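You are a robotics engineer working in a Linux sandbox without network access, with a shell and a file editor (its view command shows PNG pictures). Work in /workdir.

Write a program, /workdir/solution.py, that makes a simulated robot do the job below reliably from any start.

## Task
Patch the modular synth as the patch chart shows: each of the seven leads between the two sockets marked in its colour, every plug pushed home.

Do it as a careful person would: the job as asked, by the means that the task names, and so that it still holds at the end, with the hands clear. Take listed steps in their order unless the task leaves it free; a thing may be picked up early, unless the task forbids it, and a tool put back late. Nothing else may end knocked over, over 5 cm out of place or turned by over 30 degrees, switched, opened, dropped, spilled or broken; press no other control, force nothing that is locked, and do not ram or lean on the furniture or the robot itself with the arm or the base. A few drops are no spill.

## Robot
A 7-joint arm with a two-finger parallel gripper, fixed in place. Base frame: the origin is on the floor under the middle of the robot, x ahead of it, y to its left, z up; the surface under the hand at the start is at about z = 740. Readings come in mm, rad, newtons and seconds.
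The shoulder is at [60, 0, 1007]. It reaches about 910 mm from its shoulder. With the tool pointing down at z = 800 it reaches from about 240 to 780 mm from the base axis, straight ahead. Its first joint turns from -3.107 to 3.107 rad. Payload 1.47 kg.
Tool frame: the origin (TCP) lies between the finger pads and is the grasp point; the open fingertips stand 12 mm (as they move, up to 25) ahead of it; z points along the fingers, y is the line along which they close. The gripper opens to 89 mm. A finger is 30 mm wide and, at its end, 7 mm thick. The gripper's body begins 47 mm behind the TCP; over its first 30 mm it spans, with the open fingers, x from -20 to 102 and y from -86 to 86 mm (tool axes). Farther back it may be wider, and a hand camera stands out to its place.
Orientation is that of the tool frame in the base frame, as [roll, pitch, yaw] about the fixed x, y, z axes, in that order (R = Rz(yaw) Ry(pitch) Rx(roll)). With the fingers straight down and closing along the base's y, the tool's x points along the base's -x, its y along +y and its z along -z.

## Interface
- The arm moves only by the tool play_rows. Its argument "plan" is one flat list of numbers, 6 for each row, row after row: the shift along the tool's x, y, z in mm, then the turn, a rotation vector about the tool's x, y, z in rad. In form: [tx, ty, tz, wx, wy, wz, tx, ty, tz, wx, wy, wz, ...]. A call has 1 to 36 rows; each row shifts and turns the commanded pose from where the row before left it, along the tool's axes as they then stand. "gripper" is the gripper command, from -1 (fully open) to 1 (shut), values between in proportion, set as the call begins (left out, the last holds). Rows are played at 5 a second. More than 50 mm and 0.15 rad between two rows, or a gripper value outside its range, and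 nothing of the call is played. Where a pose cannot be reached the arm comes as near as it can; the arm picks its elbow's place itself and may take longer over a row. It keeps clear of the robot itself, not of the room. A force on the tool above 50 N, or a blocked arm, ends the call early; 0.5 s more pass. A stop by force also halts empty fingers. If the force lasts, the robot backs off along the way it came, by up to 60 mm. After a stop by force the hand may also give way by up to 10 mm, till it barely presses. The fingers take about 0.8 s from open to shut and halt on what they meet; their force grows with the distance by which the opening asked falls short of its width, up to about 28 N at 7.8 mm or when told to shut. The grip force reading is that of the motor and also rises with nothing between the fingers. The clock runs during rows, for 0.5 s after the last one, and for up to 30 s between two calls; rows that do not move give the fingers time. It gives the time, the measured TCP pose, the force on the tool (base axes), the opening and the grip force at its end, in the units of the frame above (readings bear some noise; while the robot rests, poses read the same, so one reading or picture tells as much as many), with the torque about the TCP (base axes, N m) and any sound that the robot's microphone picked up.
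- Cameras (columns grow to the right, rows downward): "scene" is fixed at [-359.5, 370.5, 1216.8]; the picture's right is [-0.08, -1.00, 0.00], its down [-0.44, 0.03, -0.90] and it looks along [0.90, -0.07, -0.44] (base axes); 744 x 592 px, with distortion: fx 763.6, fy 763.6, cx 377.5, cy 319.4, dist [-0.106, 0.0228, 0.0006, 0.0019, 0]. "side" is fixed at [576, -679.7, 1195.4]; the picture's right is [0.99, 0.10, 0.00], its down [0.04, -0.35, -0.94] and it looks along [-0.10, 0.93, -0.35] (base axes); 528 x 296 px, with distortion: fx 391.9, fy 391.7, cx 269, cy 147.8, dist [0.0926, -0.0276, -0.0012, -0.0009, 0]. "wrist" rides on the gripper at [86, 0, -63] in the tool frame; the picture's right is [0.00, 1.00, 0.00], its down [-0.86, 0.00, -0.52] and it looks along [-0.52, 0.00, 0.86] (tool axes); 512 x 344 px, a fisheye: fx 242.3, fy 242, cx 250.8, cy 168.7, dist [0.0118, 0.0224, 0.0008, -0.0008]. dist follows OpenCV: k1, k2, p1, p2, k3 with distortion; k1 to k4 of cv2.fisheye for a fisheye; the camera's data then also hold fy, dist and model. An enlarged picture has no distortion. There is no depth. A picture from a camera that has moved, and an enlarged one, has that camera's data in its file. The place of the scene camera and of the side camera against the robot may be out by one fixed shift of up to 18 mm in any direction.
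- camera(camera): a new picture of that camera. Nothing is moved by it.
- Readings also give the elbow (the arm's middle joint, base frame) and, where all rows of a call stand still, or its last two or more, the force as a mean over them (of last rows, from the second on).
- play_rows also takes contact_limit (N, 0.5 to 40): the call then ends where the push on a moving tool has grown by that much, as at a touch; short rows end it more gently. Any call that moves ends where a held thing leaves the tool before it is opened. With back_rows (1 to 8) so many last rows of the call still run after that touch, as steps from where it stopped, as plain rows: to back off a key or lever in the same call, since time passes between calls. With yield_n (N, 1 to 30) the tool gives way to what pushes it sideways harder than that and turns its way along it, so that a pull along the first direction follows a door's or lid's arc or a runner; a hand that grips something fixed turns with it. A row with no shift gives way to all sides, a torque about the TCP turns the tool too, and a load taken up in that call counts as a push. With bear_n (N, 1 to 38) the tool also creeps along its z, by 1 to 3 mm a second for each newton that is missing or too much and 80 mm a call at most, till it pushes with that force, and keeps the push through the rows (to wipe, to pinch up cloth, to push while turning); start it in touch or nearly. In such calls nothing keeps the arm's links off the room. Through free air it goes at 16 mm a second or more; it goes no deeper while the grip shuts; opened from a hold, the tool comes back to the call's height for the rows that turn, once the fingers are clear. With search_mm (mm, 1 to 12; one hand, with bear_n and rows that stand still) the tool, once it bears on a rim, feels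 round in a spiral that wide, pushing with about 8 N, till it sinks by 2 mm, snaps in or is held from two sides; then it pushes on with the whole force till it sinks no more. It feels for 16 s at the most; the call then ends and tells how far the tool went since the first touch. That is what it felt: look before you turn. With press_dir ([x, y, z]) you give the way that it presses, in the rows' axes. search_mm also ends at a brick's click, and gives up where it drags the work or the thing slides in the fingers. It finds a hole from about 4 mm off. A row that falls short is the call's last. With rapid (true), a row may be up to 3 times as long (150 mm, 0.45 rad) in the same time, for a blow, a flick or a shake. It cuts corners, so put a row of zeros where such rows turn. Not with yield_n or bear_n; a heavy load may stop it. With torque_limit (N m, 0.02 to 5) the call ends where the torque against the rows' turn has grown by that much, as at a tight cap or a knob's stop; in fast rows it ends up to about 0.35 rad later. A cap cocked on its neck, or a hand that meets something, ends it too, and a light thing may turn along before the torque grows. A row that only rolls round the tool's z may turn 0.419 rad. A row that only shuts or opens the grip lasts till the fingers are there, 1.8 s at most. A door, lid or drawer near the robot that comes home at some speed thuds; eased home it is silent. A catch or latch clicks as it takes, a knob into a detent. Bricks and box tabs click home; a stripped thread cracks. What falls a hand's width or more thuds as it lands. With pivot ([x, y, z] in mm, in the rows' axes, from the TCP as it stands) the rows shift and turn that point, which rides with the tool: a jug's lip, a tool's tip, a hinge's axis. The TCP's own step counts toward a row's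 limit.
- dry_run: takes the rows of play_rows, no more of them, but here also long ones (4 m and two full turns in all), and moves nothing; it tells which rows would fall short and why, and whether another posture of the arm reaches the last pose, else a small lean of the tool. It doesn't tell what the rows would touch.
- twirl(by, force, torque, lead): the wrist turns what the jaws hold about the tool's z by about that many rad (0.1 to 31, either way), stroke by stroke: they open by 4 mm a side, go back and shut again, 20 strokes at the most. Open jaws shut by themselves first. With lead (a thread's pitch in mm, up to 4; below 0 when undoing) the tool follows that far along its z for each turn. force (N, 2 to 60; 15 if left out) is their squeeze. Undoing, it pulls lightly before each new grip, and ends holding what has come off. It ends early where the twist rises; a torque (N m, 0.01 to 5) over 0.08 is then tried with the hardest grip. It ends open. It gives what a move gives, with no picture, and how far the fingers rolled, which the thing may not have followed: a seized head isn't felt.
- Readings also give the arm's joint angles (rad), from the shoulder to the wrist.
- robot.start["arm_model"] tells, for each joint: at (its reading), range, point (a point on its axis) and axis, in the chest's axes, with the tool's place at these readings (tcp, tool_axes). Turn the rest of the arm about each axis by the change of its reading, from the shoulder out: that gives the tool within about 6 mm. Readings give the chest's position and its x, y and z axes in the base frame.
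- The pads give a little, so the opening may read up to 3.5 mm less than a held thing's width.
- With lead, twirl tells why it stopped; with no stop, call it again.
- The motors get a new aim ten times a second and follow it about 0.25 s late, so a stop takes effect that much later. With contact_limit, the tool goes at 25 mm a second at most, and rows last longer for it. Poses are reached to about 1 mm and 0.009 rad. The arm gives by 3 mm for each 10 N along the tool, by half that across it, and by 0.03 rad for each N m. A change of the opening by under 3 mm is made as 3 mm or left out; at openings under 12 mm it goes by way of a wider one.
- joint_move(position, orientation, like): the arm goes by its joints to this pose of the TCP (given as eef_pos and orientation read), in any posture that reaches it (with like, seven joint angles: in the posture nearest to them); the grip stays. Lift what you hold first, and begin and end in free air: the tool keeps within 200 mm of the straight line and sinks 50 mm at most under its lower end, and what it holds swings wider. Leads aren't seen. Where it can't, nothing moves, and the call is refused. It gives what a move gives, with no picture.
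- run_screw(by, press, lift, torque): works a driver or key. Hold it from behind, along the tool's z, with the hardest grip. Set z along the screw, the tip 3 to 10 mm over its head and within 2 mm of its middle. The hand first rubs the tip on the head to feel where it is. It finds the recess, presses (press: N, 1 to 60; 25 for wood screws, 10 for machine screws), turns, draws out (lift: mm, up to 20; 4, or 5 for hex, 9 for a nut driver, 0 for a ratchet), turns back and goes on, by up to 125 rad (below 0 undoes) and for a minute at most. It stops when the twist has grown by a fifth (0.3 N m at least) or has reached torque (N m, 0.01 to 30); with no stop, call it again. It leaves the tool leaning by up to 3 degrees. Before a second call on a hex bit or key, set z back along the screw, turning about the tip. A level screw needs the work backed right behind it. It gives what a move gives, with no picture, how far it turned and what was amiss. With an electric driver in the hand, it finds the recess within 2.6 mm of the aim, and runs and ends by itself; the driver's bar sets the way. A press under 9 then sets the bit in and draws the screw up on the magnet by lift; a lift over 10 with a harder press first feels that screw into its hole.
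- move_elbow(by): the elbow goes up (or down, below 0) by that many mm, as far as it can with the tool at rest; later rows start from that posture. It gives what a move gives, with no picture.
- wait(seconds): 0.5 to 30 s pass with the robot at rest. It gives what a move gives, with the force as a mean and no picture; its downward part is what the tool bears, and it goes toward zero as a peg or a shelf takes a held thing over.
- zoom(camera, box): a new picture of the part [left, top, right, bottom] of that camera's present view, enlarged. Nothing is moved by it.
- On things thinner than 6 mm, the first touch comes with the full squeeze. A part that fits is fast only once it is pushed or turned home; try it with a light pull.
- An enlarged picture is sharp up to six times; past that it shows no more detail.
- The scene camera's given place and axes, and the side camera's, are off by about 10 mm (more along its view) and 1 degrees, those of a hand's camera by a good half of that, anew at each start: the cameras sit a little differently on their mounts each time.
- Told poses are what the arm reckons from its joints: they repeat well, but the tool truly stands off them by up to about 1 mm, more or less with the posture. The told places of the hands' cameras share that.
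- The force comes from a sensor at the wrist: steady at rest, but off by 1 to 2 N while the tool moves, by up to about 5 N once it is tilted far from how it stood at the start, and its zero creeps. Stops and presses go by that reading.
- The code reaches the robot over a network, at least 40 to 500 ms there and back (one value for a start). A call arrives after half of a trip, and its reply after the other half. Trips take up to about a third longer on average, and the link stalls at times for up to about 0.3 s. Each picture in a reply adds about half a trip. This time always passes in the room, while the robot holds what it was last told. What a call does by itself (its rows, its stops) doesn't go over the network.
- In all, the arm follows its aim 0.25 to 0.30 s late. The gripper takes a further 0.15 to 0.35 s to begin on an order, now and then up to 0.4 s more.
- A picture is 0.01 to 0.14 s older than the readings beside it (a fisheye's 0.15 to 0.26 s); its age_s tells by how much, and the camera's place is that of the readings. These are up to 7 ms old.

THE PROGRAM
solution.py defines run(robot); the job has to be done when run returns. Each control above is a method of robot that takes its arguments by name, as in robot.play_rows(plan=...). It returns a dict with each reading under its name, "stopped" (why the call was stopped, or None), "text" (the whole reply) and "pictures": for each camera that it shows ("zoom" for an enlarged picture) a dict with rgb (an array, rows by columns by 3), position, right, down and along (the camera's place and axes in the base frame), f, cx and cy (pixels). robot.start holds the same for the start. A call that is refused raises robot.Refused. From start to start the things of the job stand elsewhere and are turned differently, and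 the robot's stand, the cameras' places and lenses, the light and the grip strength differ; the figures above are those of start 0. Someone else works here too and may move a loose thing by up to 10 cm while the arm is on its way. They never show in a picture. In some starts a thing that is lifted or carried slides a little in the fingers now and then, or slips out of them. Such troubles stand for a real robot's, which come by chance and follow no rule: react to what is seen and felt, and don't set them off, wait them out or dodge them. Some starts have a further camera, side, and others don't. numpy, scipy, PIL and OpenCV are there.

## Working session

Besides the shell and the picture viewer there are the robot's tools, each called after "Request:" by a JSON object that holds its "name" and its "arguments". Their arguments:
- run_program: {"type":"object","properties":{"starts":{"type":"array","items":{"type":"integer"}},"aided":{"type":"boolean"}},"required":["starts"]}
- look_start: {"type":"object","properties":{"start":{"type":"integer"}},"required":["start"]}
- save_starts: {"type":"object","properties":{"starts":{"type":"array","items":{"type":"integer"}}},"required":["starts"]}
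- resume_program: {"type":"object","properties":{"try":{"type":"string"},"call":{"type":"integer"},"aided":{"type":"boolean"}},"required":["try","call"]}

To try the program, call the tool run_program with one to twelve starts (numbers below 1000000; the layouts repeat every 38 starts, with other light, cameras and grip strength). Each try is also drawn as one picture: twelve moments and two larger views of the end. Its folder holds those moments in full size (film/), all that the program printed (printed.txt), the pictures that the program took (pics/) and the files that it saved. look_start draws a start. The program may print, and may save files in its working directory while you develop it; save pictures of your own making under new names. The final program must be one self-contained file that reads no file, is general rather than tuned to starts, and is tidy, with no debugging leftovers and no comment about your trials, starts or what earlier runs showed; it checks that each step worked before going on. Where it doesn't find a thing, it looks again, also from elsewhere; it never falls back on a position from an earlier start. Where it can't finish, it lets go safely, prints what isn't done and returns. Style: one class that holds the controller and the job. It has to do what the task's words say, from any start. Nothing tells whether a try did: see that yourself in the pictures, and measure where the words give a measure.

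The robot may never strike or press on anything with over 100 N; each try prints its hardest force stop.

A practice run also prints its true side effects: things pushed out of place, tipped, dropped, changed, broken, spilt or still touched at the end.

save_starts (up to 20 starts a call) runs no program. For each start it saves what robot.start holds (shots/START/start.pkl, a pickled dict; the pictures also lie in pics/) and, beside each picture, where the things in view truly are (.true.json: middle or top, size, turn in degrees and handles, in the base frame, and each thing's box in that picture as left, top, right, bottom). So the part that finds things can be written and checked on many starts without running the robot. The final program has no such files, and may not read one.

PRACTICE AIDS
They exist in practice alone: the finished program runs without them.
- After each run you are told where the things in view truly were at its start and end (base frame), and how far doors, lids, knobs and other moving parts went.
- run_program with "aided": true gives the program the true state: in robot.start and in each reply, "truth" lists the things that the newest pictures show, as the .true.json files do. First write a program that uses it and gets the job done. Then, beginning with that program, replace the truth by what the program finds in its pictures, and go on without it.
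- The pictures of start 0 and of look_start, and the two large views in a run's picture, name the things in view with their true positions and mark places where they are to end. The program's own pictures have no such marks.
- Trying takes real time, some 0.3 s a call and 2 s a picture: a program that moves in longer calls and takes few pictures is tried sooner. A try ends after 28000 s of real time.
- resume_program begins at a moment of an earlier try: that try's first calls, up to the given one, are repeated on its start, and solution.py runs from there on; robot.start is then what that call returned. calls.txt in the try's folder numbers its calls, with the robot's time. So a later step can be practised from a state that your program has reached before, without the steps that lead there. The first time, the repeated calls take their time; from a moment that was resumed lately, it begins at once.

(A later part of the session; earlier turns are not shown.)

```bash
cd /workdir && cat src/60_job.py src/62_find.py
```

```text
# ---------------------------------------------------------------- the controller and the job

class Failed(Exception):
    """A step did not work."""


class NoWay(Failed):
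    """A move was not begun, for want of reach or room."""


class Patcher:
    """Moves the arm, keeps what is known of the scene, and does the job."""

    def __init__(self, robot):
        self.robot = robot
        self.chain = Chain.of(robot.start)
        self.bias = np.zeros(3)
        self.held = None
        self.grip = None
        self.heard = ""
        self.note(robot.start)
        self.wrist = View.of(robot.start["pictures"]["wrist"])
        self.eye = Frame(self.tool.into(self.wrist.frame.p), self.tool.R.T @ self.wrist.frame.R)
        self.mount = np.zeros(6)
        self.room = None
        self.sightings = []
        self.grey = None
        self.patch = {}
        self.hints = {colour: [] for colour in COLOURS}
        self.litter = Litter()
        self.seated = set()
        self.random = np.random.default_rng(0)
        self.doubt = 0.0
        self.missed = []
        self.firsts = {}
        self.draws = 0
        self.barred = []
        self.turns = {colour: list(TURNS) for colour in COLOURS}

    # ------------------------------------------------------------ moving

    def note(self, reply):
        """Take over the readings of a reply; fails if a held plug is gone."""
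        self.reply = reply
        self.tool = Frame(reply["eef_pos"] + self.bias,
                          Rotation.from_euler("xyz", reply["orientation"]).as_matrix())
        self.joints = np.array(reply["joint angles"], float)
        self.force = np.array(reply["wrist_force"], float)
        self.opening = reply["gripper_width"]
        self.heard += reply.get("heard", "")
        if self.held and self.opening < 2:
            raise Failed("the plug slipped out of the fingers")

    @property
    def here(self):
        """The middle of the hand, between its fingers and its camera."""
        return self.tool.out(CAMERA / 2)

    def play(self, rows, opening=None, **options):
        """Play rows; returns why they were stopped, if they were."""
        if opening is not None and abs(opening - self.opening) > 1.5:
            options["gripper"] = float(np.clip(1 - opening / 44.5, -1, 1))
        for first in range(0, len(rows), 36):
            self.note(self.robot.play_rows(plan=np.ravel(rows[first:first + 36]).tolist(), **options))
            if self.reply["stopped"]:
                return self.reply["stopped"]
        return None

    def follow(self, poses, still=0, **options):
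        """Go through poses, and by feel if the hand comes close to something on the way."""
        gaps = self.room.clearance([self.tool] + poses, self.opening, near=self.here)
        if gaps.min() < min(2, gaps[0] - 3):
            options.setdefault("contact_limit", 15)
        return self.play(rows_along(self.tool, poses) + [np.zeros(6)] * still, **options)

    def shift(self, by, **options):
        return self.follow(glide(self.tool, self.tool.shifted(by)), **options)

    def nudge(self, goal, tolerance):
        """Correct the tool's pose until it is within a tolerance of a goal close by."""
        for _ in range(3):
            if self.follow(glide(self.tool, goal), 2):
                raise Failed(self.reply["stopped"])
            off = np.linalg.norm(self.tool.out(CORNER) - goal.out(CORNER))
            if off < tolerance:
                break
        if off > tolerance + 3 or np.linalg.norm(turn_between(self.tool.R, goal.R)) > 0.05:
            raise Failed("the arm fell short of its pose")

    def feel(self, way, length, limit=3.0, step=1.0):
        """Go straight on in small steps; returns whether something was touched."""
        count = max(1, int(np.ceil(length / step)))
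        return bool(self.play([np.r_[way @ self.tool.R * length / count, 0, 0, 0]] * count, contact_limit=limit))

    def spare(self, postures, opening, near=None):
        """The room to spare for hand and links in each of these postures."""
        places, facings, points, spins = self.chain.forward(postures)
        return np.minimum(self.room.clearance([Frame(*pose) for pose in zip(places, facings)], opening,
                                              link_spheres(points, places), near),
                          self.chain.from_mast(points, spins)[0] + 18)

    def stops_along(self, track, opening, near, needs):
        """Few places on a track between which the joints can go straight, or None if it isn't clear.

        `needs` is the room wanted from solid things and from loops of cord; near the ends, less will do.
        """
        def gaps(postures):
            return np.column_stack([self.spare(postures, opening, near),
                                    self.room.from_loops(self.chain.poses(postures))])

        places, ends, stops = self.chain.forward(track)[0], gaps(track[[0, -1]]) - [3, 15], [0]
        if ends[1, 0] < min(needs[0], 0) - 3:
            return None
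        while stops[-1] < len(track) - 1:
            for k in range(len(track) - 1, stops[-1], -3):
                line = np.linspace(track[stops[-1]], track[k], k - stops[-1] + 1)
                at = self.chain.forward(line)[0]
                off = np.linalg.norm(at[:, None] - places, axis=-1)
                if off.min(1).max() > (25 if self.held else 80) or at[:, 2].min() < at[[0, -1], 2].min() - 25:
                    continue
                if (gaps(line) >= np.minimum((ends + 0.12 * off[:, [0, -1], None]).min(1), needs)).all():
                    stops.append(k)
                    break
            else:
                return None
        return stops[1:]

    def first_passable(self, routes):
        """The number of the first route (of as many poses each) along which the hand can go straight, or None."""
        paths = [[pose for leg in zip([self.tool] + route, route) for pose in glide(*leg, 10)] for route in routes]
        tracks, follows = self.chain.trace(np.tile(self.joints, (len(paths), 1)), paths)
        for k in np.flatnonzero(follows):
            spare = self.spare(tracks[k], self.opening, self.here)
            if spare.min() > min(2, spare[0] - 1) and self.chain.strain(tracks[k])[0][3:].max() < 4:
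                return k
        return None

    def drag(self, route, limit):
        """Take what is held along a route by feel, and back some way if its cord pulls this hard."""
        for pose in route:
            before = self.tool
            if self.follow(glide(before, pose), contact_limit=limit):
                self.follow(glide(self.tool, before)[:3], contact_limit=limit)
                raise Failed("the lead is caught")

    def hop(self, pose, posture):
        """Go by the joints to a pose; returns whether the robot found a way."""
        try:
            self.note(self.robot.joint_move(position=(pose.p - self.bias).tolist(), like=posture.tolist(),
                                            orientation=Rotation.from_matrix(pose.R).as_euler("xyz").tolist()))
        except self.robot.Refused:
            return False
        if self.reply["stopped"]:
            raise Failed(self.reply["stopped"])
        return True

    def go_along(self, track, stops, goal):
        """Hop from stop to stop, in shorter hops where the robot finds no way; returns whether it got there."""
        poses, at = self.chain.poses(track[:-1]) + [goal], 0
        while stops:
            if not self.hop(poses[stops[0]], track[stops[0]]):
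                if stops[0] - at > 3:
                    stops = [(at + stops[0]) // 2] + stops
                    continue
                if not self.held or np.abs(track[at:stops[0] + 1, 5]).min() < 0.5:
                    return False
                if self.follow(glide(self.tool, poses[stops[0]]), 2):
                    raise Failed(self.reply["stopped"])
                if alike(self.tool, poses[stops[0]]) < 0.9:
                    return False
            at, *stops = stops
        return True

    def tracks_to(self, goal, tethered, like):
        """Tracks from here to a pose, the likeliest first."""
        like, pull = (self.joints, 0.4 if tethered else 0.08) if like is None else (like, 1.0)
        last, cost = self.chain.postures([goal], like, pull)
        if np.isfinite(cost[0]):
            heights, radii = ((0, 50, 100), (0, 1)) if tethered else ((0, 70, 150, 260), (0, 1, 470))
            for height, radius in product(heights, radii):
                yield self.chain.sweep(self.joints, last[0], height, radius)
                if height == radius == 0:
                    tracks, follows = self.chain.trace(self.joints[None], [glide(self.tool, goal, 24)])
                    if follows[0] and self.chain.strain(tracks[0, -1:])[0] < cost + 0.5:
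                        yield tracks[0]

    def travel(self, goal, opening=None, near=None, tethered=False, like=None):
        """Go through free air to a pose, in an easy posture or in one like a given one."""
        width, tried = max(self.opening, opening or 0), []
        for needs in ((18, 0), (8, 0), (8, -np.inf), (0, -np.inf)):
            for k, track in enumerate(self.tracks_to(goal, tethered, like)):
                stops = None if k in tried else self.stops_along(track, width, near, needs)
                if stops and self.go_along(track, stops, goal):
                    if opening is not None and abs(opening - self.opening) > 1.5:
                        self.play([np.zeros(6)] * 4, opening)
                    return
                if stops:
                    tried.append(k)
                    break
        raise NoWay("there is no clear way")

    # ------------------------------------------------------------ looking

    def eye_pose(self, target, distance, R, slant=0.3):
        """The pose with this orientation whose camera sees the target, past the fingertips."""
        return Frame(target - R @ (self.eye.p + distance * np.array([-np.sin(slant), 0, np.cos(slant)])), R)

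    def picture(self, target, radius):
        """An enlarged picture of what lies around a target; the tool's reading is tied to the camera's."""
        told = Frame(self.tool.out(self.eye.p), self.tool.R @ self.eye.R)
        camera = mounted(replace(self.wrist, frame=told), self.mount)
        size = np.array(camera.rgb.shape[1::-1])
        middle = np.clip(camera.project(target), 20, size - 20)
        half = max(22.0, camera.focal[0] * np.arctan2(radius, np.linalg.norm(target - camera.frame.p)))
        reach = np.minimum([half, 0.7 * half], np.minimum(middle, size - middle))
        box = np.round(np.r_[middle - reach, middle + reach]).astype(int).tolist()
        view = View.of(self.robot.zoom(camera="wrist", box=box)["pictures"]["zoom"])
        R = view.frame.R @ self.eye.R.T
        self.tool = Frame(view.frame.p - R @ self.eye.p, R)
        self.bias = self.tool.p - self.reply["eef_pos"]
        view = mounted(view, self.mount)
        if self.grey is not None:
            view.likes = likenesses(view, self.grey)
        return view

    def view_from(self, pose, target, radius, opening=None):
        self.travel(pose, opening, near=target)
        self.play([np.zeros(6)])
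        return self.picture(target, radius)

    def look_at(self, target, distance, radius, unlike=(), opening=None, slant=0.0):
        """Look down on a place, at least so far aslant, from an easy pose unlike those of some earlier views."""
        leans = product([0.45], np.radians(np.arange(0, 360, 30))) if slant else product((-0.2, 0, 0.25, 0.5), [0])
        swings = [lean * heading(bearing_of(np.cross(-UP, target)) + aside)[:2] for lean, aside in leans]
        cameras = stance(self.tool.R)[2] + np.radians(np.arange(0, 360, 30))
        poses = [self.eye_pose(target, distance, from_stance(np.r_[swing, camera]))
                 for camera, swing in product(cameras, swings)]
        postures, cost = self.chain.postures(poses)
        cost[self.spare(postures, max(self.opening, opening or 0), target) < 20] = np.inf
        cost += np.maximum(0, -self.room.from_loops(poses)) / 20
        for k, pose in enumerate(poses):
            eye = pose.out(self.eye.p)
            sight = unit(eye - target)
            cost[k] += (0.15 * np.abs(postures[k] - self.joints).max() + 2 * (1 - sight[2])
                        + 3 * self.room.hides(eye, target + UP * 8)
                        + sum(3 * max(0, 1 - np.linalg.norm(sight - unit(view.frame.p - target)) / 0.45)
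                              for view in unlike) + (np.inf if sight[2] > np.cos(slant) else 0))
        for k in np.argsort(cost)[:4]:
            if np.isfinite(cost[k]):
                try:
                    view = self.view_from(poses[k], target, radius, opening)
                except Failed:
                    continue
                self.litter.note(view, self.grey, self.room.synth)
                return view
        raise Failed("no pose to look from")

    # ------------------------------------------------------------ learning the scene

    def front_pose(self, target, distance, side, lean, slant):
        """A pose that sees the target from in front of the synth, turned so far to the side."""
        camera = bearing_of(-self.room.synth.R[:, 1]) + np.radians(side)
        return self.eye_pose(target, distance, leaning(camera, np.radians(lean)), slant)

    def sight_synth(self, view, reach):
        """Add the sockets in a view to the sightings, and fit synth and camera to all of these."""
        guess, fit = synth_near(view, self.room.synth, reach)
        found = max((find_sockets(view, guess.shifted(share * (guess.p - view.frame.p)), 10)
                     for share in (0, -0.025, 0.025, -0.05, 0.05)), key=len)
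        if len(found) < 6 or (not self.sightings and (len(found) < 12 or fit < 0.48)):
            return False
        sightings = self.sightings + [(unmounted(view, self.mount), found)]
        synth, mount, misfit = fit_synth(sightings, self.room.synth if self.sightings else guess)
        if misfit > 0.12:
            return False
        self.sightings, self.room.synth, self.mount = sightings, synth, mount
        return True

    def find_synth(self):
        """Find the synth in the pictures at hand, then by looking around, and fit it coarsely."""
        pictures = self.robot.start["pictures"]
        views = [View.of(pictures[name]) for name in ("scene", "wrist")]
        for bearing in (None, 0.0, 0.8, -0.8):
            if bearing is not None:
                self.travel(Frame(450 * heading(bearing) + UP * (TABLE + 380), leaning(bearing + 1.5, 0)))
                views = [View.of(self.robot.camera(camera=name)["pictures"][name]) for name in ("scene", "wrist")]
            for guess in synth_candidates(views, 2):
                self.room = Room(guess, chart_frame(guess, 0, 215, 0), self.chain.points[0])
                try:
                    view = self.view_from(self.front_pose(guess.p, 340, 60, -5, 0.3), guess.p, 240)
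                except Failed:
                    continue
                self.sightings = []
                if self.sight_synth(view, 60):
                    self.grey = light_grey(view, self.room.synth)
                    return
        raise Failed("the synth was not found")

    def check_synth(self, unlike=()):
        """Look whether the synth has been shifted, and keep up with it; returns the view."""
        synth, bare = self.room.synth, set(SOCKETS) - set(self.room.plugs)
        view = self.look_at(synth.p, 300, 220, unlike)
        for guess in (synth, synth_near(view, synth, 110)[0]):
            found = find_sockets(view, guess, 10, bare)
            if len(found) >= 3:
                places = np.array([socket_place(socket) for socket in found])
                moved, misfit = laid_over(places, view.at_height(list(found.values()), synth.p[2]), guess)
                if misfit < (0.7 if len(found) > 3 else 0.4):
                    if np.linalg.norm(moved.out(places) - synth.out(places), axis=1).max() > 2:
                        self.room.synth = moved
                    break
        return view

    def read_patch(self):
        """Find the chart and read which two sockets each colour joins."""
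        self.room.chart = chart_frame(self.room.synth, 0, 215, 0)
        for side, distance in ((15, 420), (0, 400), (-20, 380), (25, 380)):
            target = self.room.chart.p
            try:
                view = self.view_from(self.front_pose(target, distance, side, -42, 0.42), target, 310)
            except Failed:
                continue
            chart, fit = find_chart(view, self.room.synth)
            if fit > 0.55:
                self.room.chart = chart
                marked = read_chart(view, chart)
                if fit > 0.75 and len(marked) == len(COLOURS) and all(len(pair) == 2 for pair in marked.values()):
                    return marked
        raise Failed("the chart could not be read")

    def calibrate(self):
        """Look at the sockets from above and from poses like those of the work, to learn how the camera sits."""
        for u, distance, side, lean in ((40, 230, 90, 25), (-40, 230, -90, 25), (-90, 170, -30, -30),
                                        (0, 190, 25, -35), (90, 170, 35, -30)):
            target = self.room.synth.out([u, 0, 0])
            with suppress(NoWay):
                view = self.view_from(self.front_pose(target, distance, side, lean, 0.42), target, 0.62 * distance)
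                self.sight_synth(view, 30 if len(self.sightings) < 3 else 8)
        if len(self.sightings) < 4 or not {0, 9} <= {column for _, found in self.sightings for _, column in found}:
            raise Failed("the sockets could not be measured")

    # ------------------------------------------------------------ finding loose plugs

    def anchor(self, colour):
        """The back of the lead's plug that is in a socket already, or None."""
        for socket in self.patch[colour]:
            if socket in self.room.plugs:
                return self.room.synth.out(socket_place(socket) + UP * PLUG_BACK)
        return None

    def is_free(self, colour):
        return self.anchor(colour) is None

    def trapped(self, colour, plug):
        """1 or -1 if the cord near a free lead's plug seems to run under the case's right or left corner, else 0."""
        synth, places = self.room.synth, self.litter.places(colour)
        gaps = from_case(synth, places)
        close = (gaps > 0) & (gaps < 10 + 6 * min(self.doubt, 1)) & (np.linalg.norm(places - plug.middle, axis=1) < 190)
        u, v, _ = synth.into(places[close]).T
        sides = np.sign(u[(np.abs(u) > CASE_U - 70) & (v < 30)])
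        return int(np.sign(sides.sum())) if self.is_free(colour) and len(sides) >= 2 and self.draws <= self.doubt else 0

    def likely_place(self, colour):
        """Where a plug that was not found is likeliest to be."""
        if self.is_free(colour):
            places = self.litter.places(colour)
            return np.median(places, 0) if len(places) else self.room.synth.p
        return self.anchor(colour) - 100 * self.room.synth.R[:, 1] - 60 * UP

    def is_loose(self, colour, plug):
        """Whether a loose plug of this lead could be there."""
        u, v, _ = self.room.synth.into(plug.middle)
        anchor = self.anchor(colour)
        if anchor is not None and not 14 < np.linalg.norm((plug.middle - anchor)[:2]) < 380:
            return False
        return abs(u) < 480 and abs(v) < 330 and self.room.distance(plug.middle[None], plug.middle)[0] > -2

    def survey(self, places=((-290, -10), (0, -150), (290, -10)), distance=400):
        """Look over the table and note where each lead's plugs seem to be."""
        seen = {colour: [] for colour in COLOURS}
        for u, v in places:
            try:
                view = self.look_at(self.room.synth.out([u, v, -PANEL_HEIGHT]), distance, 0.72 * distance, opening=GAP)
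            except Failed:
                continue
            for colour in COLOURS:
                for level in (TABLE, TABLE + PANEL_HEIGHT):
                    for score, plug in guess_plugs([view], colour, [level + BARREL_RADIUS], [0.0], 6):
                        hidden = self.room.hides(view.frame.p, plug.middle)
                        on_top = self.room.distance(plug.middle[None] - UP * 20, plug.middle)[0] < 10
                        if score > 0.4 and self.is_loose(colour, plug) and not hidden and (level == TABLE or on_top):
                            seen[colour].append((score - 0.2 * (level > TABLE), plug.middle))
        for colour, spots in seen.items():
            self.hints[colour] = []
            for _, place in sorted(spots, key=lambda spot: -spot[0]):
                if all(np.linalg.norm(place - other) > 70 for other in self.hints[colour]):
                    self.hints[colour].append(place)

    def plugs_near(self, colour, target):
        """The lead's loose plugs around a place, each with the two views that show it; no two in one spot."""
        views = [self.look_at(target, 290, 150, opening=GAP)]
        for _ in range(2):
            views.append(self.look_at(target, 270, 140, views, GAP))
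            fits, found = [], []
            for pair in ([views[-1], earlier] for earlier in views[:-1]):
                for score, plug in guess_plugs(pair, colour, TABLE + np.arange(5.5, 90, 7),
                                               np.radians([-75, -50, -25, 0, 25]), 6):
                    if score > 0.45 and self.is_loose(colour, plug):
                        plug, share = fit_plug(pair, colour, plug)
                        if plug.bottom < TABLE + 3:
                            plug, share = fit_plug(pair, colour, plug, resting(plug), (2.0, 1.5, 0.9))
                        if share > 0.6 and score + share > 1.35 and self.is_loose(colour, plug):
                            fits.append((score + share, plug, pair))
            for _, plug, pair in sorted(fits, key=lambda fit: -fit[0]):
                if all(other.distance(plug.middle) > 6.5 for other, _ in found):
                    found.append((plug, pair))
            if found:
                return found
        return []

    def locate(self, colour):
        """Look for the lead's loose plugs where they were last, then all over the table."""
        for places in (None, ((0, -120), (-290, -10), (290, -10)), ((-170, 30), (170, 30), (-250, -170), (250, -170))):
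            if places:
                self.survey(places)
            for target in self.hints[colour][:3]:
                try:
                    found = self.plugs_near(colour, target)
                except Failed:
                    continue
                if found:
                    self.hints[colour] = [found[0][0].middle]
                    return found
        return []
```

```bash
cd /workdir && cat src/64_take.py
```

```text
    # ------------------------------------------------------------ taking a plug

    def awkwardness(self, poses, opening, near=None):
        """The strain of the easiest posture at each pose; infinite where there is no room."""
        cost = np.full(len(poses), np.inf)
        free = np.flatnonzero(self.room.clearance(poses, opening, near=near) > 1) if poses else []
        if len(free):
            postures, strain = self.chain.postures([poses[k] for k in free])
            cost[free] = np.where(self.spare(postures, opening, near) > 1, strain, np.inf)
        return cost

    def best_grips(self, colour, found):
        """The plugs found, with the grips on them that have room and are unlike those that missed, best first."""
        options = []
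        for plug, views in found:
            grips, later = grips_on(plug), 0.0
            if self.trapped(colour, plug):
                grips = [(cost - 1 + 2 * np.cos(grip.angle) ** 2, grip)
                         for cost, grip in grips if not grip.for_plugging]
                later = min(2.0, from_case(self.room.synth, plug.middle) / 40)
            elif self.is_free(colour):
                later = min(3.5, self.firsts[self.litter.bend(colour, plug)][0] - min(self.firsts.values())[0])
            poses = [grip.on(plug) for _, grip in grips]
            strains = np.maximum(self.awkwardness(poses, GAP, plug.behind(60)),
                                 self.awkwardness([grip.before(plug) for _, grip in grips], GAP, plug.behind(60)))
            for (cost, grip), pose, strain in zip(grips, poses, strains):
                if strain < 3:
                    cost += strain + later + 3 * underfoot(views, pose) + 0.3 * (not plug.on_table)
                    cost += sum(2.2 * alike(pose, missed) for missed in self.missed)
                    options.append((cost + min(self.doubt, 1) * self.random.random(), plug, grip))
        return [option[1:] for option in sorted(options, key=lambda option: option[0]) if option[0] < 7]

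    def close_on(self, colour, plug, pose, grip):
        """Close the fingers on a plug; one that is off the table and caught by its neck can at least be laid down."""
        self.play([np.zeros(6)] * 2, opening=0)
        if not (8.5 if plug.on_table else 5) < self.opening < 12:
            raise Failed(f"the fingers did not close on the {colour} plug's barrel")
        self.grip = grip if self.opening > 8.5 else replace(grip, along=grip.along + 5)
        plug = plug.into(pose)
        self.held = Plug(plug.p * [1, 0, 1], unit(plug.a * [1, 0, 1]))

    def draw_near(self, options):
        """Go to before the first of some plugs and grips that there is a way to, and return these."""
        for plug, grip in options[:8]:
            with suppress(NoWay):
                self.travel(grip.before(plug), GAP, near=plug.behind(60))
                return plug, grip
        raise NoWay("there is no way to the plug")

    def seen_anew(self, colour, plug, spread):
        """A plug that the hand is near to, as it is seen now, or None; it may have moved by about a spread."""
        view = self.picture(plug.middle, 42)
        prior = near_to(plug, view.frame.p, spread, 0.04 * spread)
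        seen, share = fit_plug([view], colour, plug, prior, (5.0, 2.5, 1.2))
        if share < 0.45 or np.linalg.norm(seen.middle - plug.middle) > 7 * spread:
            return None
        return seen if seen.on_table == plug.on_table else Plug(seen.p * [1, 1, 0] + plug.p * UP, plug.a)

    def grasp(self, colour, plug, grip):
        """Close in on a plug, following it if it gives way; feel for what it lies on, and close the fingers on it."""
        self.play([np.zeros(6)])
        seen = self.seen_anew(colour, plug, 1.0)
        if not seen and not self.doubt:
            raise Failed(f"the {colour} plug is not seen where it was")
        for _ in range(3):
            plug = seen or plug
            pose, down = grip.on(plug), -UP if plug.on_table else grip.down(plug)
            if self.room.clearance([pose], GAP, near=plug.behind(60))[0] < -2:
                raise Failed(f"there is no room at the {colour} plug")
            self.nudge(pose.shifted(-16 * down), 1.5)
            self.shift(pose.p - 6 * down - self.tool.p, still=1)
            seen = self.seen_anew(colour, plug, 2.0)
            if not seen or np.linalg.norm(seen.behind(20) - plug.behind(20)) < 4.5:
                break
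        touched = self.feel(down, 9 if plug.on_table else 6, step=1.2)
        if (pose.p - self.tool.p) @ down > 3.2:
            raise Failed(f"the fingers met something beside the {colour} plug")
        if touched:
            self.shift(-0.7 * down)
        self.close_on(colour, plug, pose, grip)

    def release(self):
        """Open the fingers and draw them back."""
        self.play([np.zeros(6)] * 3, opening=GAP)
        self.held = None
        self.follow(glide(self.tool, self.tool.shifted(UP * 16))
                    + glide(self.tool.shifted(UP * 16), self.tool.shifted(UP * 40 - 30 * self.tool.R[:, 2])))

    def holding_at(self, place, R):
        return Frame(place - R @ self.held.middle, R)

    def lift(self):
        self.drag([self.tool.shifted(UP * 30 - 25 * self.tool.R[:, 2])], 10)

    def hoist(self):
        """Lift the whole lead by the held plug, and take it around the synth to its front."""
        synth, edge, R = self.room.synth, self.room.edge, leaning(stance(self.tool.R)[2], 0)
        above = self.tool.out(self.held.middle) * [1, 1, 0]
        above = above + edge.R[:, 1] * max(0, 90 - edge.into(above)[1])
        above = above * np.clip(np.linalg.norm(above), 290, 620) / np.linalg.norm(above) + UP * (TABLE + HANGING)
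        self.travel(self.holding_at(above, R), near=self.here)
        u, v, w = synth.into(above)
        if v > -90 and abs(u) > 150:
            with suppress(NoWay):
                self.travel(self.holding_at(synth.out([np.sign(u) * max(abs(u), 250), -130, w]), R))

    def lay_out(self, landing, goal, R):
        """Let the other plug of a free lead come down at a landing, and draw the held one on toward a goal."""
        self.hoist()
        for share, height, pause in DESCENT:
            place = (landing + share * (goal - landing)) * [1, 1, 0] + UP * (TABLE + height)
            with suppress(NoWay):
                self.travel(self.holding_at(place, R), tethered=share > 0)
            if pause:
                self.note(self.robot.wait(seconds=pause))

    def spread(self):
        """Let the held lead hang free and draw it out along the synth's front, so that its plugs come apart."""
        along = self.room.synth.R[:, 0]
        way = 1 if self.held.out_of(self.tool).a @ along < 0 else -1
        landing = self.landing((0, 4), way)
        self.lay_out(landing, landing - 300 * way * along, leaning(stance(self.tool.R)[2], 0))

    def draw_out(self, colour, side):
        """Draw the held plug slantwise away from a corner of the case, till its cord is out from under it."""
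        synth, plug = self.room.synth, self.held.out_of(self.tool)
        corner, way = synth.out([side * CASE_U, CASE_V[0], -PANEL_HEIGHT]), synth.R @ [0.6 * side, -0.8, 0]
        slack = max(75, np.linalg.norm(plug.middle - corner) - 40)
        routes = []
        for share in (1, 0.7, 0.4, 0):
            R = turn(UP * share * wrapped(bearing_of(way) - bearing_of(plug.a))) @ self.tool.R
            routes.append([self.tool.shifted(UP * 12 - 15 * synth.R[:, 1])]
                          + [self.holding_at(corner + length * way + UP * height, R)
                             for length, height in ((slack, 40), (slack + 120, 60))])
        self.draws += 1
        self.litter.maps[colour][:] = False
        self.drag(routes[self.first_passable(routes) or 0], 16)

    def handy_spots(self, colour):
        """Ways for the held plug to lie, not far off, in which it can be taken for plugging; best first."""
        synth, anchor, now = self.room.synth, self.anchor(colour), self.held.out_of(self.tool)
        u, v, angle = (ticks.ravel() for ticks in np.meshgrid(
            np.arange(-340, 341, 20), np.arange(-240, 81, 20), np.radians(np.arange(0, 360, 20))))
        p, a = synth.out(np.column_stack([u, v, 0 * u + BARREL_RADIUS - PANEL_HEIGHT])), way_of(angle, 0 * u)

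        def around(alongs, acrosses):
            along, across = (ticks.reshape(-1, 1, 1) for ticks in np.meshgrid(alongs, acrosses))
            return p - along * a + across * np.cross(UP, a)

        radii = np.hypot(p[:, 0], p[:, 1])
        costs = (12 * self.litter.at(around(np.arange(-10, 45, 6), np.arange(-21, 22, 6)), colour).mean(0)
                 + np.maximum(0, 45 - self.room.on_table(around([-10, 40], [0])).min(0)) / 8
                 + np.abs(radii - np.clip(radii, 330, 640)) / 30
                 + np.linalg.norm((p - now.p)[:, :2], axis=1) / 200 + self.doubt * self.random.random(len(p)))
        if anchor is None:
            costs += 1 - a @ now.a + np.maximum(0, 10 - self.room.on_table(around([90, 150], [-40, 40])).min(0)) / 15
        else:
            cord = p - PLUG_BACK * a - anchor
            length = np.linalg.norm(cord, axis=1)
            costs += np.abs(length - TETHER + 20) / 40 + 9 * (length > TETHER) + 1 - (unit(cord) * a).sum(1)
        best = np.concatenate([np.argsort(costs + 99 * (angle != each))[:16] for each in np.unique(angle)])
        spots = [Plug(p[k], a[k]) for k in best]
        laying, taking = (self.awkwardness([grip.on(spot) for spot in spots], GAP + 12)
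                          for grip in (self.grip.steep, PLUGGING[0]))
        costs = costs[best] + laying + np.minimum(6, taking)
        if not np.isfinite(costs).any():
            raise NoWay(f"there is no room to lay the {colour} plug down")
        return [spots[k] for k in np.argsort(costs) if np.isfinite(costs[k])]

    def lay_down(self, colour):
        """Set the held plug down on a handy spot; in a firm grip it goes there by feel, if it can."""
        height = 45 if self.is_free(colour) else 90
        self.drag([self.tool.shifted(UP * max(0, TABLE + height + 35 - self.tool.p[2]))], 10)
        spots = self.handy_spots(colour)
        poses = [self.grip.steep.on(spot) for spot in spots]
        poses = [pose.shifted(UP * max(0, TABLE - self.held.out_of(pose).bottom)) for pose in poses]
        routes = [[pose.shifted(UP * height), pose.shifted(UP * 25)] for pose in poses]
        choice = None if self.grip.for_plugging else self.first_passable(routes)
        if choice is None:
            choice = 0
            for pose in routes[0]:
                self.travel(pose, near=self.here, tethered=True)
        else:
            self.drag(routes[choice], 10)
        self.hints[colour] = [spots[choice].middle]
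        self.drag([poses[choice].shifted(UP * 6)], 10)
        self.feel(-UP, 9, step=1.5)

    def tug(self, colour, target):
        """Take a lead by its cord, near a plug that the fingers cannot get at, and draw it out before the synth."""
        synth, anchor, views = self.room.synth, self.anchor(colour), []
        for _ in range(3):
            views.append(self.look_at(target, 300, 170, views, GAP))
        options = []
        for point, way in zip(*cord_points(views, colour)):
            tips = point * [1, 1, 0] + UP * max(point[2] - 8, TABLE + 1)
            for camera, roll in product(bearing_of(way) + np.array([0, np.pi]), (0, -0.25, 0.25)):
                R = turn(heading(camera) * roll) @ leaning(camera, 0)
                pose = Frame(tips - R[:, 2] * CORNER[2], R)
                cost = np.linalg.norm(point - target) / 60 + 2 * abs(roll) + self.doubt * self.random.random()
                if anchor is None or np.linalg.norm(point - anchor) > 70:
                    options.append((cost, point, pose.shifted(UP * max(0, TABLE + 1 - lowest_corner(pose)))))
        costs = [cost for cost, _, _ in options] + self.awkwardness([pose for _, _, pose in options], GAP + 8, target)
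        if not np.isfinite(costs).any():
            raise Failed(f"the {colour} lead cannot be reached")
        _, point, pose = options[costs.argmin()]
        self.travel(pose.shifted(-70 * pose.R[:, 2]), GAP, near=point)
        self.nudge(pose.shifted(-12 * pose.R[:, 2]), 2.0)
        self.feel(pose.R[:, 2], 13, step=1.5)
        self.play([np.zeros(6)] * 2, opening=0)
        local = synth.into(point)
        if anchor is None:
            goal = [np.clip(local[0], -200, 200), -170]
            self.travel(self.tool.shifted(UP * 240), near=point)
            self.travel(self.tool.shifted(synth.out([*goal, 0]) - synth.out([*local[:2], 0])), tethered=True)
        else:
            root = synth.into(anchor)[:2]
            span = np.clip(np.linalg.norm(local[:2] - root), 150, 200)
            goal = root + span * unit(unit(local[:2] - root) + [0, -2.0])
            self.shift(UP * max(15, 45 - local[2]), contact_limit=4)
            self.shift(synth.out([*goal, 0]) - synth.out([*local[:2], 0]), contact_limit=4)
        if synth.into(self.tool.p)[1] < CASE_V[0] - 55:
            self.shift(UP * (TABLE + 18 - lowest_corner(self.tool)), contact_limit=4)
        self.hints[colour] = [self.tool.p * [1, 1, 0] + UP * TABLE]
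        self.release()

    def take(self, colour):
        """Get a plug of this lead into the grip for plugging."""
        for _ in range(4):
            found = self.locate(colour)
            options = self.best_grips(colour, found)
            if not options:
                self.tug(colour, found[0][0].back if found else self.likely_place(colour))
                continue
            plug, grip = self.draw_near(options)
            self.missed.append(grip.on(plug))
            self.grasp(colour, plug, grip)
            self.missed.pop()
            if self.grip.for_plugging:
                return
            side = self.trapped(colour, plug)
            if side:
                self.draw_out(colour, side)
            else:
                self.lift()
                if self.is_free(colour) and sum(other.distance(plug.back) < 22 for other, _ in found) > 1:
                    self.spread()
            self.lay_down(colour)
            self.release()
            if side:
                self.check_synth()
        raise Failed(f"the {colour} plug could not be taken")

    def check_held(self, spreads):
        """See how the held plug sits in the fingers now; returns whether it was seen."""
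        guess = self.held.out_of(self.tool)
        plug, plain = fit_rims(self.picture(guess.behind(8), 22), guess, spreads)
        if plain > 0.5:
            self.held = plug.into(self.tool)
        return plain > 0.5
```

```bash
cd /workdir && cat src/66_plug.py src/68_main.py
```

```text
    # ------------------------------------------------------------ plugging in

    def stand_ups(self, held, place, camera, back):
        """Tracks that stand a level plug up, beginning so far before a socket's place; each with its cost."""
        level = carrying(held, place - back * heading(camera) + UP * 85, camera)
        raised, *onward = [presenting(held, place - min(back, ahead) * heading(camera) + UP * height, camera)
                           for ahead, height in ((60, 48), (0, 22), (0, 4 - DETENT))]
        (first, last), costs = self.chain.postures([level, raised])
        traced, follows = self.chain.trace(first[None], [glide(level, raised, 24)])
        for track, works in ((self.chain.sweep(first, last, 0, 0), np.isfinite(costs[1])), (traced[0], follows[0])):
            rest, arrives = self.chain.trace(track[-1:], [onward])
            aside = np.cross(self.chain.forward(track)[0] - level.p, unit(raised.p - level.p))
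            if np.isfinite(costs[0]) and works and arrives[0] and np.linalg.norm(aside, axis=1).max() < 20:
                tight = np.maximum(0, 3 - self.spare(np.vstack([track[::2], rest[0]]), NARROW).min())
                yield 0.3 * self.chain.strain(track)[0].max() + self.chain.strain(rest[0])[0].max() + tight, track

    def entry(self, held, socket, favoured):
        """The best way for a held plug into a socket, turned about so far to the side: cost, heading and track."""
        place, ahead = self.room.synth.out(socket_place(socket)), bearing_of(self.room.synth.R[:, 1])
        options = []
        for side in SIDES:
            room = self.room.clearance([presenting(held, place - UP * (DETENT - 4), ahead + side)], NARROW)[0]
            cost = (abs(side - favoured) + 3 * max(0, -side * favoured) + max(0, 6 - room) / 10
                    + sum(2 * np.exp(-(wrapped(ahead + side - camera) / 0.35) ** 2) for camera in self.barred)
                    + self.doubt * self.random.random())
            if room > -2:
                options += [(cost + extra, ahead + side, back) for back, extra in ((120, 0), (70, 0.4), (20, 1.2))]
        best = 12, None, None
        for cost, camera, back in sorted(options):
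            if cost < best[0] - 0.4:
                for strain, track in self.stand_ups(held, place, camera, back):
                    if cost + strain < best[0]:
                        best = cost + strain, camera, track
        return best

    def plan_lead(self, colour):
        """Note, for either way that a lead may bend from its first plug, that plug's best socket and the cost.

        The plug goes, if it can, where the cord then bends toward the lead's other socket.
        """
        standing, options = self.room.plugs, {1: [], -1: []}
        for first, second in permutations(self.patch[colour]):
            self.room.plugs = standing + (first,)
            then = self.entry(AS_TAKEN, second, 0.0)[0]
            self.room.plugs = standing
            for way in options:
                away = way * (second[1] - first[1]) < 0
                options[way].append((self.entry(AS_TAKEN, first, -way * ASKEW)[0] + then + away, first))
        self.firsts = {way: min(choices) for way, choices in options.items()}

    def stand_up(self, track):
        """Go to the beginning of a track and along it; returns whether there was a way."""
        level, raised = self.chain.poses(track[[0, -1]])
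        with suppress(NoWay):
            self.travel(level, tethered=True, like=track[0])
            stops = self.stops_along(track, self.opening, None, (-5, -np.inf)) or [len(track) - 1]
            return self.go_along(track, stops, raised)
        return False

    def landing(self, socket, way):
        """Where to let a lead's second plug down: before the first one's socket, aside, and not too near the robot."""
        spots = self.room.synth.out([[socket_place(socket)[0] + way * u, v, -PANEL_HEIGHT] for u, v in LANDINGS])
        spot = spots[np.minimum(np.hypot(spots[:, 0], spots[:, 1]), 270).argmax()]
        return spot + self.room.edge.R[:, 1] * max(0, 35 - self.room.edge.into(spot)[1])

    def bring(self, colour):
        """Take the held plug to above its socket; returns the socket and the hand's heading there."""
        synth, anchor = self.room.synth, self.anchor(colour)
        way = self.litter.bend(colour, self.held.out_of(self.tool))
        if anchor is None:
            socket, favoured = self.firsts[way][1], -way * ASKEW
        else:
            (socket,), favoured = set(self.patch[colour]) - set(self.room.plugs), 0.0
        place = synth.out(socket_place(socket))
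        self.lift()
        self.check_held((2.0, 1.0, 0.12))
        _, camera, track = self.entry(self.held, socket, favoured)
        if track is None:
            raise NoWay("there is no room for the hand at the socket")
        if anchor is None:
            landing = self.landing(socket, way)
            self.lay_out(landing, place, self.chain.poses(track[:1])[0].R)
            self.hints[colour] = [(3 * landing + place) / 4]
        else:
            self.shift(UP * max(0, TABLE + 130 - self.tool.p[2]) + 30 * unit(anchor - self.tool.p))
        for _ in range(3):
            self.barred.append(camera)
            if self.stand_up(track):
                self.nudge(presenting(self.held, place + UP * 22, camera), 3.0)
                self.barred = []
                return socket, camera
            _, camera, track = self.entry(self.held, socket, favoured)
            if track is None:
                break
        raise NoWay("there is no way to the socket")

    def find_socket(self, socket):
        """Where a socket is, as seen between the fingers or else by the bare sockets around it."""
        synth, bare = self.room.synth, set(SOCKETS) - set(self.room.plugs)
        place = synth.out(socket_place(socket))
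        around = [other for other in bare if abs(other[1] - socket[1]) <= 3]
        for radius, reach, sockets in ((30, 4, [socket]), (120, 7, around)):
            view = self.picture(place, radius)
            found = find_sockets(view, synth, reach, sockets, 3.5)
            if found:
                seen = view.at_height(list(found.values()), place[2])
                return place + np.median(seen - synth.out([socket_place(other) for other in found]), 0)
        raise Failed("no socket is seen")

    def depth_in(self, place):
        return place[2] - self.tool.out(self.held.tip)[2]

    def hover(self, tip, camera, tolerance):
        """Stand the held plug upright with its tip at a place close by."""
        pose = presenting(self.held, tip, camera)
        if not 0.9 < np.arccos(self.held.a[2]) < 1.5 or self.room.clearance([pose], self.opening)[0] < -3:
            raise Failed("the plug has turned in the fingers")
        self.nudge(pose, tolerance)

    def set_in(self, colour, socket, camera):
        """Set the held plug into a socket down to the detent, pecking where the hole is likeliest."""
        self.check_held((1.5, 0.7, 0.08))
        self.hover(self.room.synth.out(socket_place(socket)) + UP * 11, camera, 2.0)
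        place = self.find_socket(socket)
        self.check_held((1.0, 0.7, 0.08))
        along, across = np.meshgrid(np.arange(-5, 5.1, 0.25), np.arange(-3, 3.1, 0.25))
        holes = place + along[..., None] * heading(camera) + across[..., None] * heading(camera + np.pi / 2)
        belief = (1 + (along / 1.3) ** 2 + (across / 1.0) ** 2) ** -2
        for _ in range(10):
            best = np.unravel_index(cv2.GaussianBlur(belief, (0, 0), 2.5).argmax(), belief.shape)
            self.hover(holes[best] + UP * 2.5, camera, 0.4)
            self.feel(-UP, 8)
            for _ in range(2):
                self.feel(-UP, DETENT + 3 - self.depth_in(place), 8)
                self.check_held((0.7, 0.7, 0.05))
                if not RIM_DEPTH + 1 < self.depth_in(place) < DETENT - 2:
                    break
            if self.depth_in(place) > RIM_DEPTH + 1.7:
                return place
            sight = unit(self.held.tip - self.eye.p)
            slide = np.clip(self.depth_in(place) - RIM_DEPTH, -4, 4) / (self.tool.R @ sight)[2]
            self.held = Plug(self.held.p + slide * sight, self.held.a)
            missed = np.linalg.norm((holes - self.tool.out(self.held.tip))[..., :2], axis=-1)
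            belief *= 1 - 0.9 * np.exp(-missed ** 4)
            self.shift(UP * 5)
        raise Failed(f"the {colour} plug did not find its socket")

    def press(self, force, yielding, rocking=None):
        """Bear down on a plug, rocking it to and fro along a heading if one is given."""
        rows = np.zeros((6, 6))
        if rocking is not None:
            rows = np.outer([1, 1, -1, -1, -1, -1, 1, 1], np.r_[1.3 * heading(rocking) @ self.tool.R, 0, 0, 0])
        self.play(rows, bear_n=force, yield_n=yielding, press_dir=(-UP @ self.tool.R).tolist())

    def ease_off(self, rest):
        """Rise until the hand bears on the plug no more than it did at rest."""
        for _ in range(4):
            load = self.force[2] - rest[2]
            if load < 4:
                break
            self.shift(UP * (1 + 0.2 * load), still=2)

    def take_by_neck(self, place, camera, wide):
        """Close the fingers just behind the barrel of a plug that stands in a socket, at about its detent."""
        for height in PIN_LENGTH - DETENT + np.array([0, 0, 4]):
            self.play([np.zeros(6)] * 3, opening=wide)
            self.nudge(pushing(place + UP * height, camera), 0.8)
            self.play([np.zeros(6)] * 2, opening=0)
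            if self.opening < 9:
                break
            self.feel(-UP, 6, 8)

    def push_home(self, socket, place, camera):
        """Take a standing plug behind its barrel and push until it is down; returns whether it is."""
        self.held, self.heard = None, ""
        others = replace(self.room, plugs=set(self.room.plugs) - {socket})
        wide = next((gap for gap in (GAP + 4, GAP) if others.clearance([self.tool], gap)[0] > 3), NARROW)
        self.take_by_neck(place, camera, wide)
        rest, down = self.force, False
        yielding = 2.5 + np.linalg.norm(rest[:2])
        for force, rocking in ((14, None), (22, None), (30, None), (38, None), (38, camera)):
            if self.opening < 2.5:
                self.forget(socket)
                self.shift(UP * 25)
                raise Failed("the plug did not stay in its socket")
            self.press(force, yielding, rocking)
            down = self.tool.out(LEDGE)[2] < place[2] + BARREL_LENGTH - 0.5 and 5 < self.opening < 8.5
            if down or "snap" in self.heard:
                self.press(max(force, 22), yielding)
                break
        self.ease_off(rest)
        self.play([np.zeros(6)] * 3, opening=wide)
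        return down or "snap" in self.heard

    def is_home(self, place, camera):
        """Whether the fingers find a plug's neck at a height where its barrel would be if it stood proud."""
        self.nudge(pushing(place - 1.5 * UP, camera), 0.8)
        wide = self.opening
        self.play([np.zeros(6)] * 2, opening=0)
        neck = 5 < self.opening < 8.7
        self.play([np.zeros(6)] * 3, opening=wide)
        return neck

    def forget(self, socket):
        """Note that a socket is bare again."""
        self.room.plugs = tuple(other for other in self.room.plugs if other != socket)
        self.seated.discard(socket)

    def withdraw(self):
        """Draw the open fingers back from the synth and tip them down, so that no cord stays on the hand."""
        back = -unit(self.tool.R[:, 2] * [1, 1, 0])
        self.shift(UP * 12 + 40 * back)
        for length, lean in ((65, 0.7), (45, 0.5)):
            with suppress(NoWay):
                return self.travel(Frame(self.tool.p + length * back + UP * 30, leaning(bearing_of(-back), lean)),
                                   tethered=True)

    def return_to(self, socket, sides=SIDES):
        """Put the open fingers around a plug that stands in a socket; returns its place and the hand's heading."""
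        place = self.room.synth.out(socket_place(socket))
        cameras = bearing_of(self.room.synth.R[:, 1]) + sides
        poses = [pushing(place + UP * (PIN_LENGTH - DETENT), camera) for camera in cameras]
        costs = self.awkwardness(poses, NARROW) + np.abs(sides) + self.doubt * self.random.random(len(sides))
        for k in np.argsort(costs)[:min(4, np.isfinite(costs).sum())]:
            with suppress(NoWay):
                self.travel(poses[k].shifted(UP * 12 - 45 * heading(cameras[k])), NARROW)
                self.follow(glide(self.tool, poses[k]), contact_limit=6)
                return place, cameras[k]
        raise NoWay("there is no way to the socket")

    def swing_range(self, socket):
        """The widest run of turns to the side, in small steps, that the hand has room for around a seated plug."""
        synth, sides = self.room.synth, np.arange(-0.7, 0.71, 0.1)
        poses = [pushing(synth.out(socket_place(socket)), bearing_of(synth.R[:, 1]) + side) for side in sides]
        runs, count = ndimage.label(self.awkwardness(poses, NARROW) < 3)
        return max((sides[runs == run + 1] for run in range(count)), key=len, default=[])[:11]

    def turn_plug(self, colour, angle):
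        """Turn one of a lead's seated plugs in its socket, stroke by stroke."""
        sides, socket = max(((self.swing_range(socket), socket) for socket in set(self.patch[colour]) & self.seated),
                            key=lambda pair: len(pair[0]))
        if len(sides) < 3:
            raise NoWay(f"there is no room to turn the {colour} plug")
        place, camera = self.return_to(socket, sides)
        first, last = bearing_of(self.room.synth.R[:, 1]) + sides[[0, -1] if angle > 0 else [-1, 0]]
        for _ in range(round(angle / (last - first))):
            for goal, opening in ((first, 0), (last, NARROW)):
                if self.follow([pushing(place, each) for each in np.linspace(camera, goal, 12)], 2, yield_n=6):
                    raise Failed(f"the {colour} plug could not be turned")
                self.play([np.zeros(6)] * 3, opening=opening)
                camera = goal
        self.withdraw()

    def cord_across(self, colour):
        """Another lead whose cord is seen, from three sides, to lie across a bare socket of this one; or None."""
        others = [other for other in self.patch
                  if other not in (colour, "white") and self.turns[other] and set(self.patch[other]) & self.seated]
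        views, suspects = [], list(product(others, set(self.patch[colour]) - set(self.room.plugs)))
        while suspects and len(views) < 3:
            views.append(self.check_synth(views))
            suspects = [(other, socket) for other, socket in suspects
                        if lies_across(views, other, self.room.synth.out(socket_place(socket)))]
        return suspects[0][0] if suspects else None

    def clear_sockets(self, colour):
        """Get other cords off a lead's sockets, where they would be pinched: a cord swings as its plug is turned."""
        with suppress(NoWay):
            while other := self.cord_across(colour):
                self.turn_plug(other, self.turns[other].pop(0))

    def plug_in(self, colour):
        """Put the next plug of a lead into its socket, unless one stands there already, and push it home."""
        standing = set(self.patch[colour]) & set(self.room.plugs) - self.seated
        if standing:
            socket = standing.pop()
            place, camera = self.return_to(socket)
        else:
            self.clear_sockets(colour)
            if self.is_free(colour):
                self.plan_lead(colour)
            self.take(colour)
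            socket, camera = self.bring(colour)
            place = self.set_in(colour, socket, camera)
            self.room.plugs += (socket,)
        if any(self.push_home(socket, place, camera) or self.is_home(place, camera) for _ in range(2)):
            self.seated.add(socket)
        self.withdraw()
        if socket not in self.seated:
            raise Failed(f"the {colour} plug did not go home")

    # ------------------------------------------------------------ the whole job

    def prepare(self):
        """Learn where the synth, the table's edge and the leads are, and what the chart asks for."""
        self.find_synth()
        patch = self.read_patch()
        self.calibrate()
        front = self.look_at(self.room.synth.out([0, -170, -PANEL_HEIGHT]), 400, 290)
        self.room.edge = find_edge(front, self.room.synth)
        self.patch = patch
        self.survey()

    def let_go(self, colour):
        """After a step has failed: put down what is held, and lift the open hand clear."""
        if self.held and self.opening > 5:
            with suppress(Failed):
                self.shift(UP * 20)
                self.lay_down(colour)
        self.held = None
        self.hints[colour].insert(0, self.tool.out(CORNER) * [1, 1, 0] + UP * TABLE)
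        self.release()

    def patch_lead(self, colour, failures):
        """Plug in what is loose of a lead, until so many steps have failed."""
        self.doubt, self.missed, self.barred, self.draws = 0.0, [], [], 0
        while failures and colour in self.undone():
            try:
                self.plug_in(colour)
                self.doubt, self.missed = 0.0, []
            except (Failed, ValueError, self.robot.Refused) as trouble:
                print(f"{colour} lead: {trouble}")
                self.doubt += 0.5
                failures -= 1
                self.let_go(colour)
                with suppress(Failed):
                    self.check_synth()

    def come_out(self):
        """The sockets that should hold a plug, but are plainly bare from two sides."""
        views, out = [], set(self.room.plugs)
        while out and len(views) < 2:
            views.append(self.check_synth(views))
            out &= plainly_bare(views[-1], self.room.synth, self.patch)
        return out

    def heights_of_plugs(self):
        """How much higher than most each seated plug stands, for those that are seen well from here."""
        heights = {}
        for colour, sockets in self.patch.items():
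            for socket in self.seated.intersection(sockets):
                place = self.room.synth.out(socket_place(socket))
                height = standing_height(self.picture(place + UP * 18, 40), colour, place)
                if height is not None:
                    heights[socket] = height
        return {socket: height - np.median(list(heights.values())) for socket, height in heights.items()}

    def standing_proud(self):
        """The sockets whose plugs should be home, but stand too high from whichever side they are seen."""
        views, seen, home = [], set(), set()
        while self.seated - home and len(views) < 3:
            views.append(self.look_at(self.room.synth.p, 330, 220, views, slant=0.65))
            heights = self.heights_of_plugs()
            seen |= set(heights)
            home |= {socket for socket in heights if heights[socket] < 2.2}
        return seen - home

    def inspect(self):
        """Look the patch over, and note which plugs need seeing to again."""
        for socket in self.come_out():
            self.forget(socket)
        self.seated -= self.standing_proud()

    def undone(self):
        return [colour for colour in COLOURS if colour not in self.patch or not set(self.patch[colour]) <= self.seated]

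    def park(self):
        """Take the empty hand up and away from the leads."""
        with suppress(Failed):
            self.look_at(self.room.synth.out([0, -120, 0]), 420, 250)

    def work(self):
        """Patch the leads and look them over, in rounds, until nothing is left to do."""
        for failures in (6, 5, 3):
            try:
                if not self.patch:
                    self.prepare()
                for colour in lead_order(self.patch):
                    self.patch_lead(colour, failures)
                self.inspect()
            except (Failed, ValueError, self.robot.Refused) as trouble:
                print(trouble)
            if not self.undone():
                break
        if self.room:
            self.park()
        print("Not done: " + ", ".join(self.undone()) if self.undone() else "All seven leads are patched.")


def run(robot):
    Patcher(robot).work()
```

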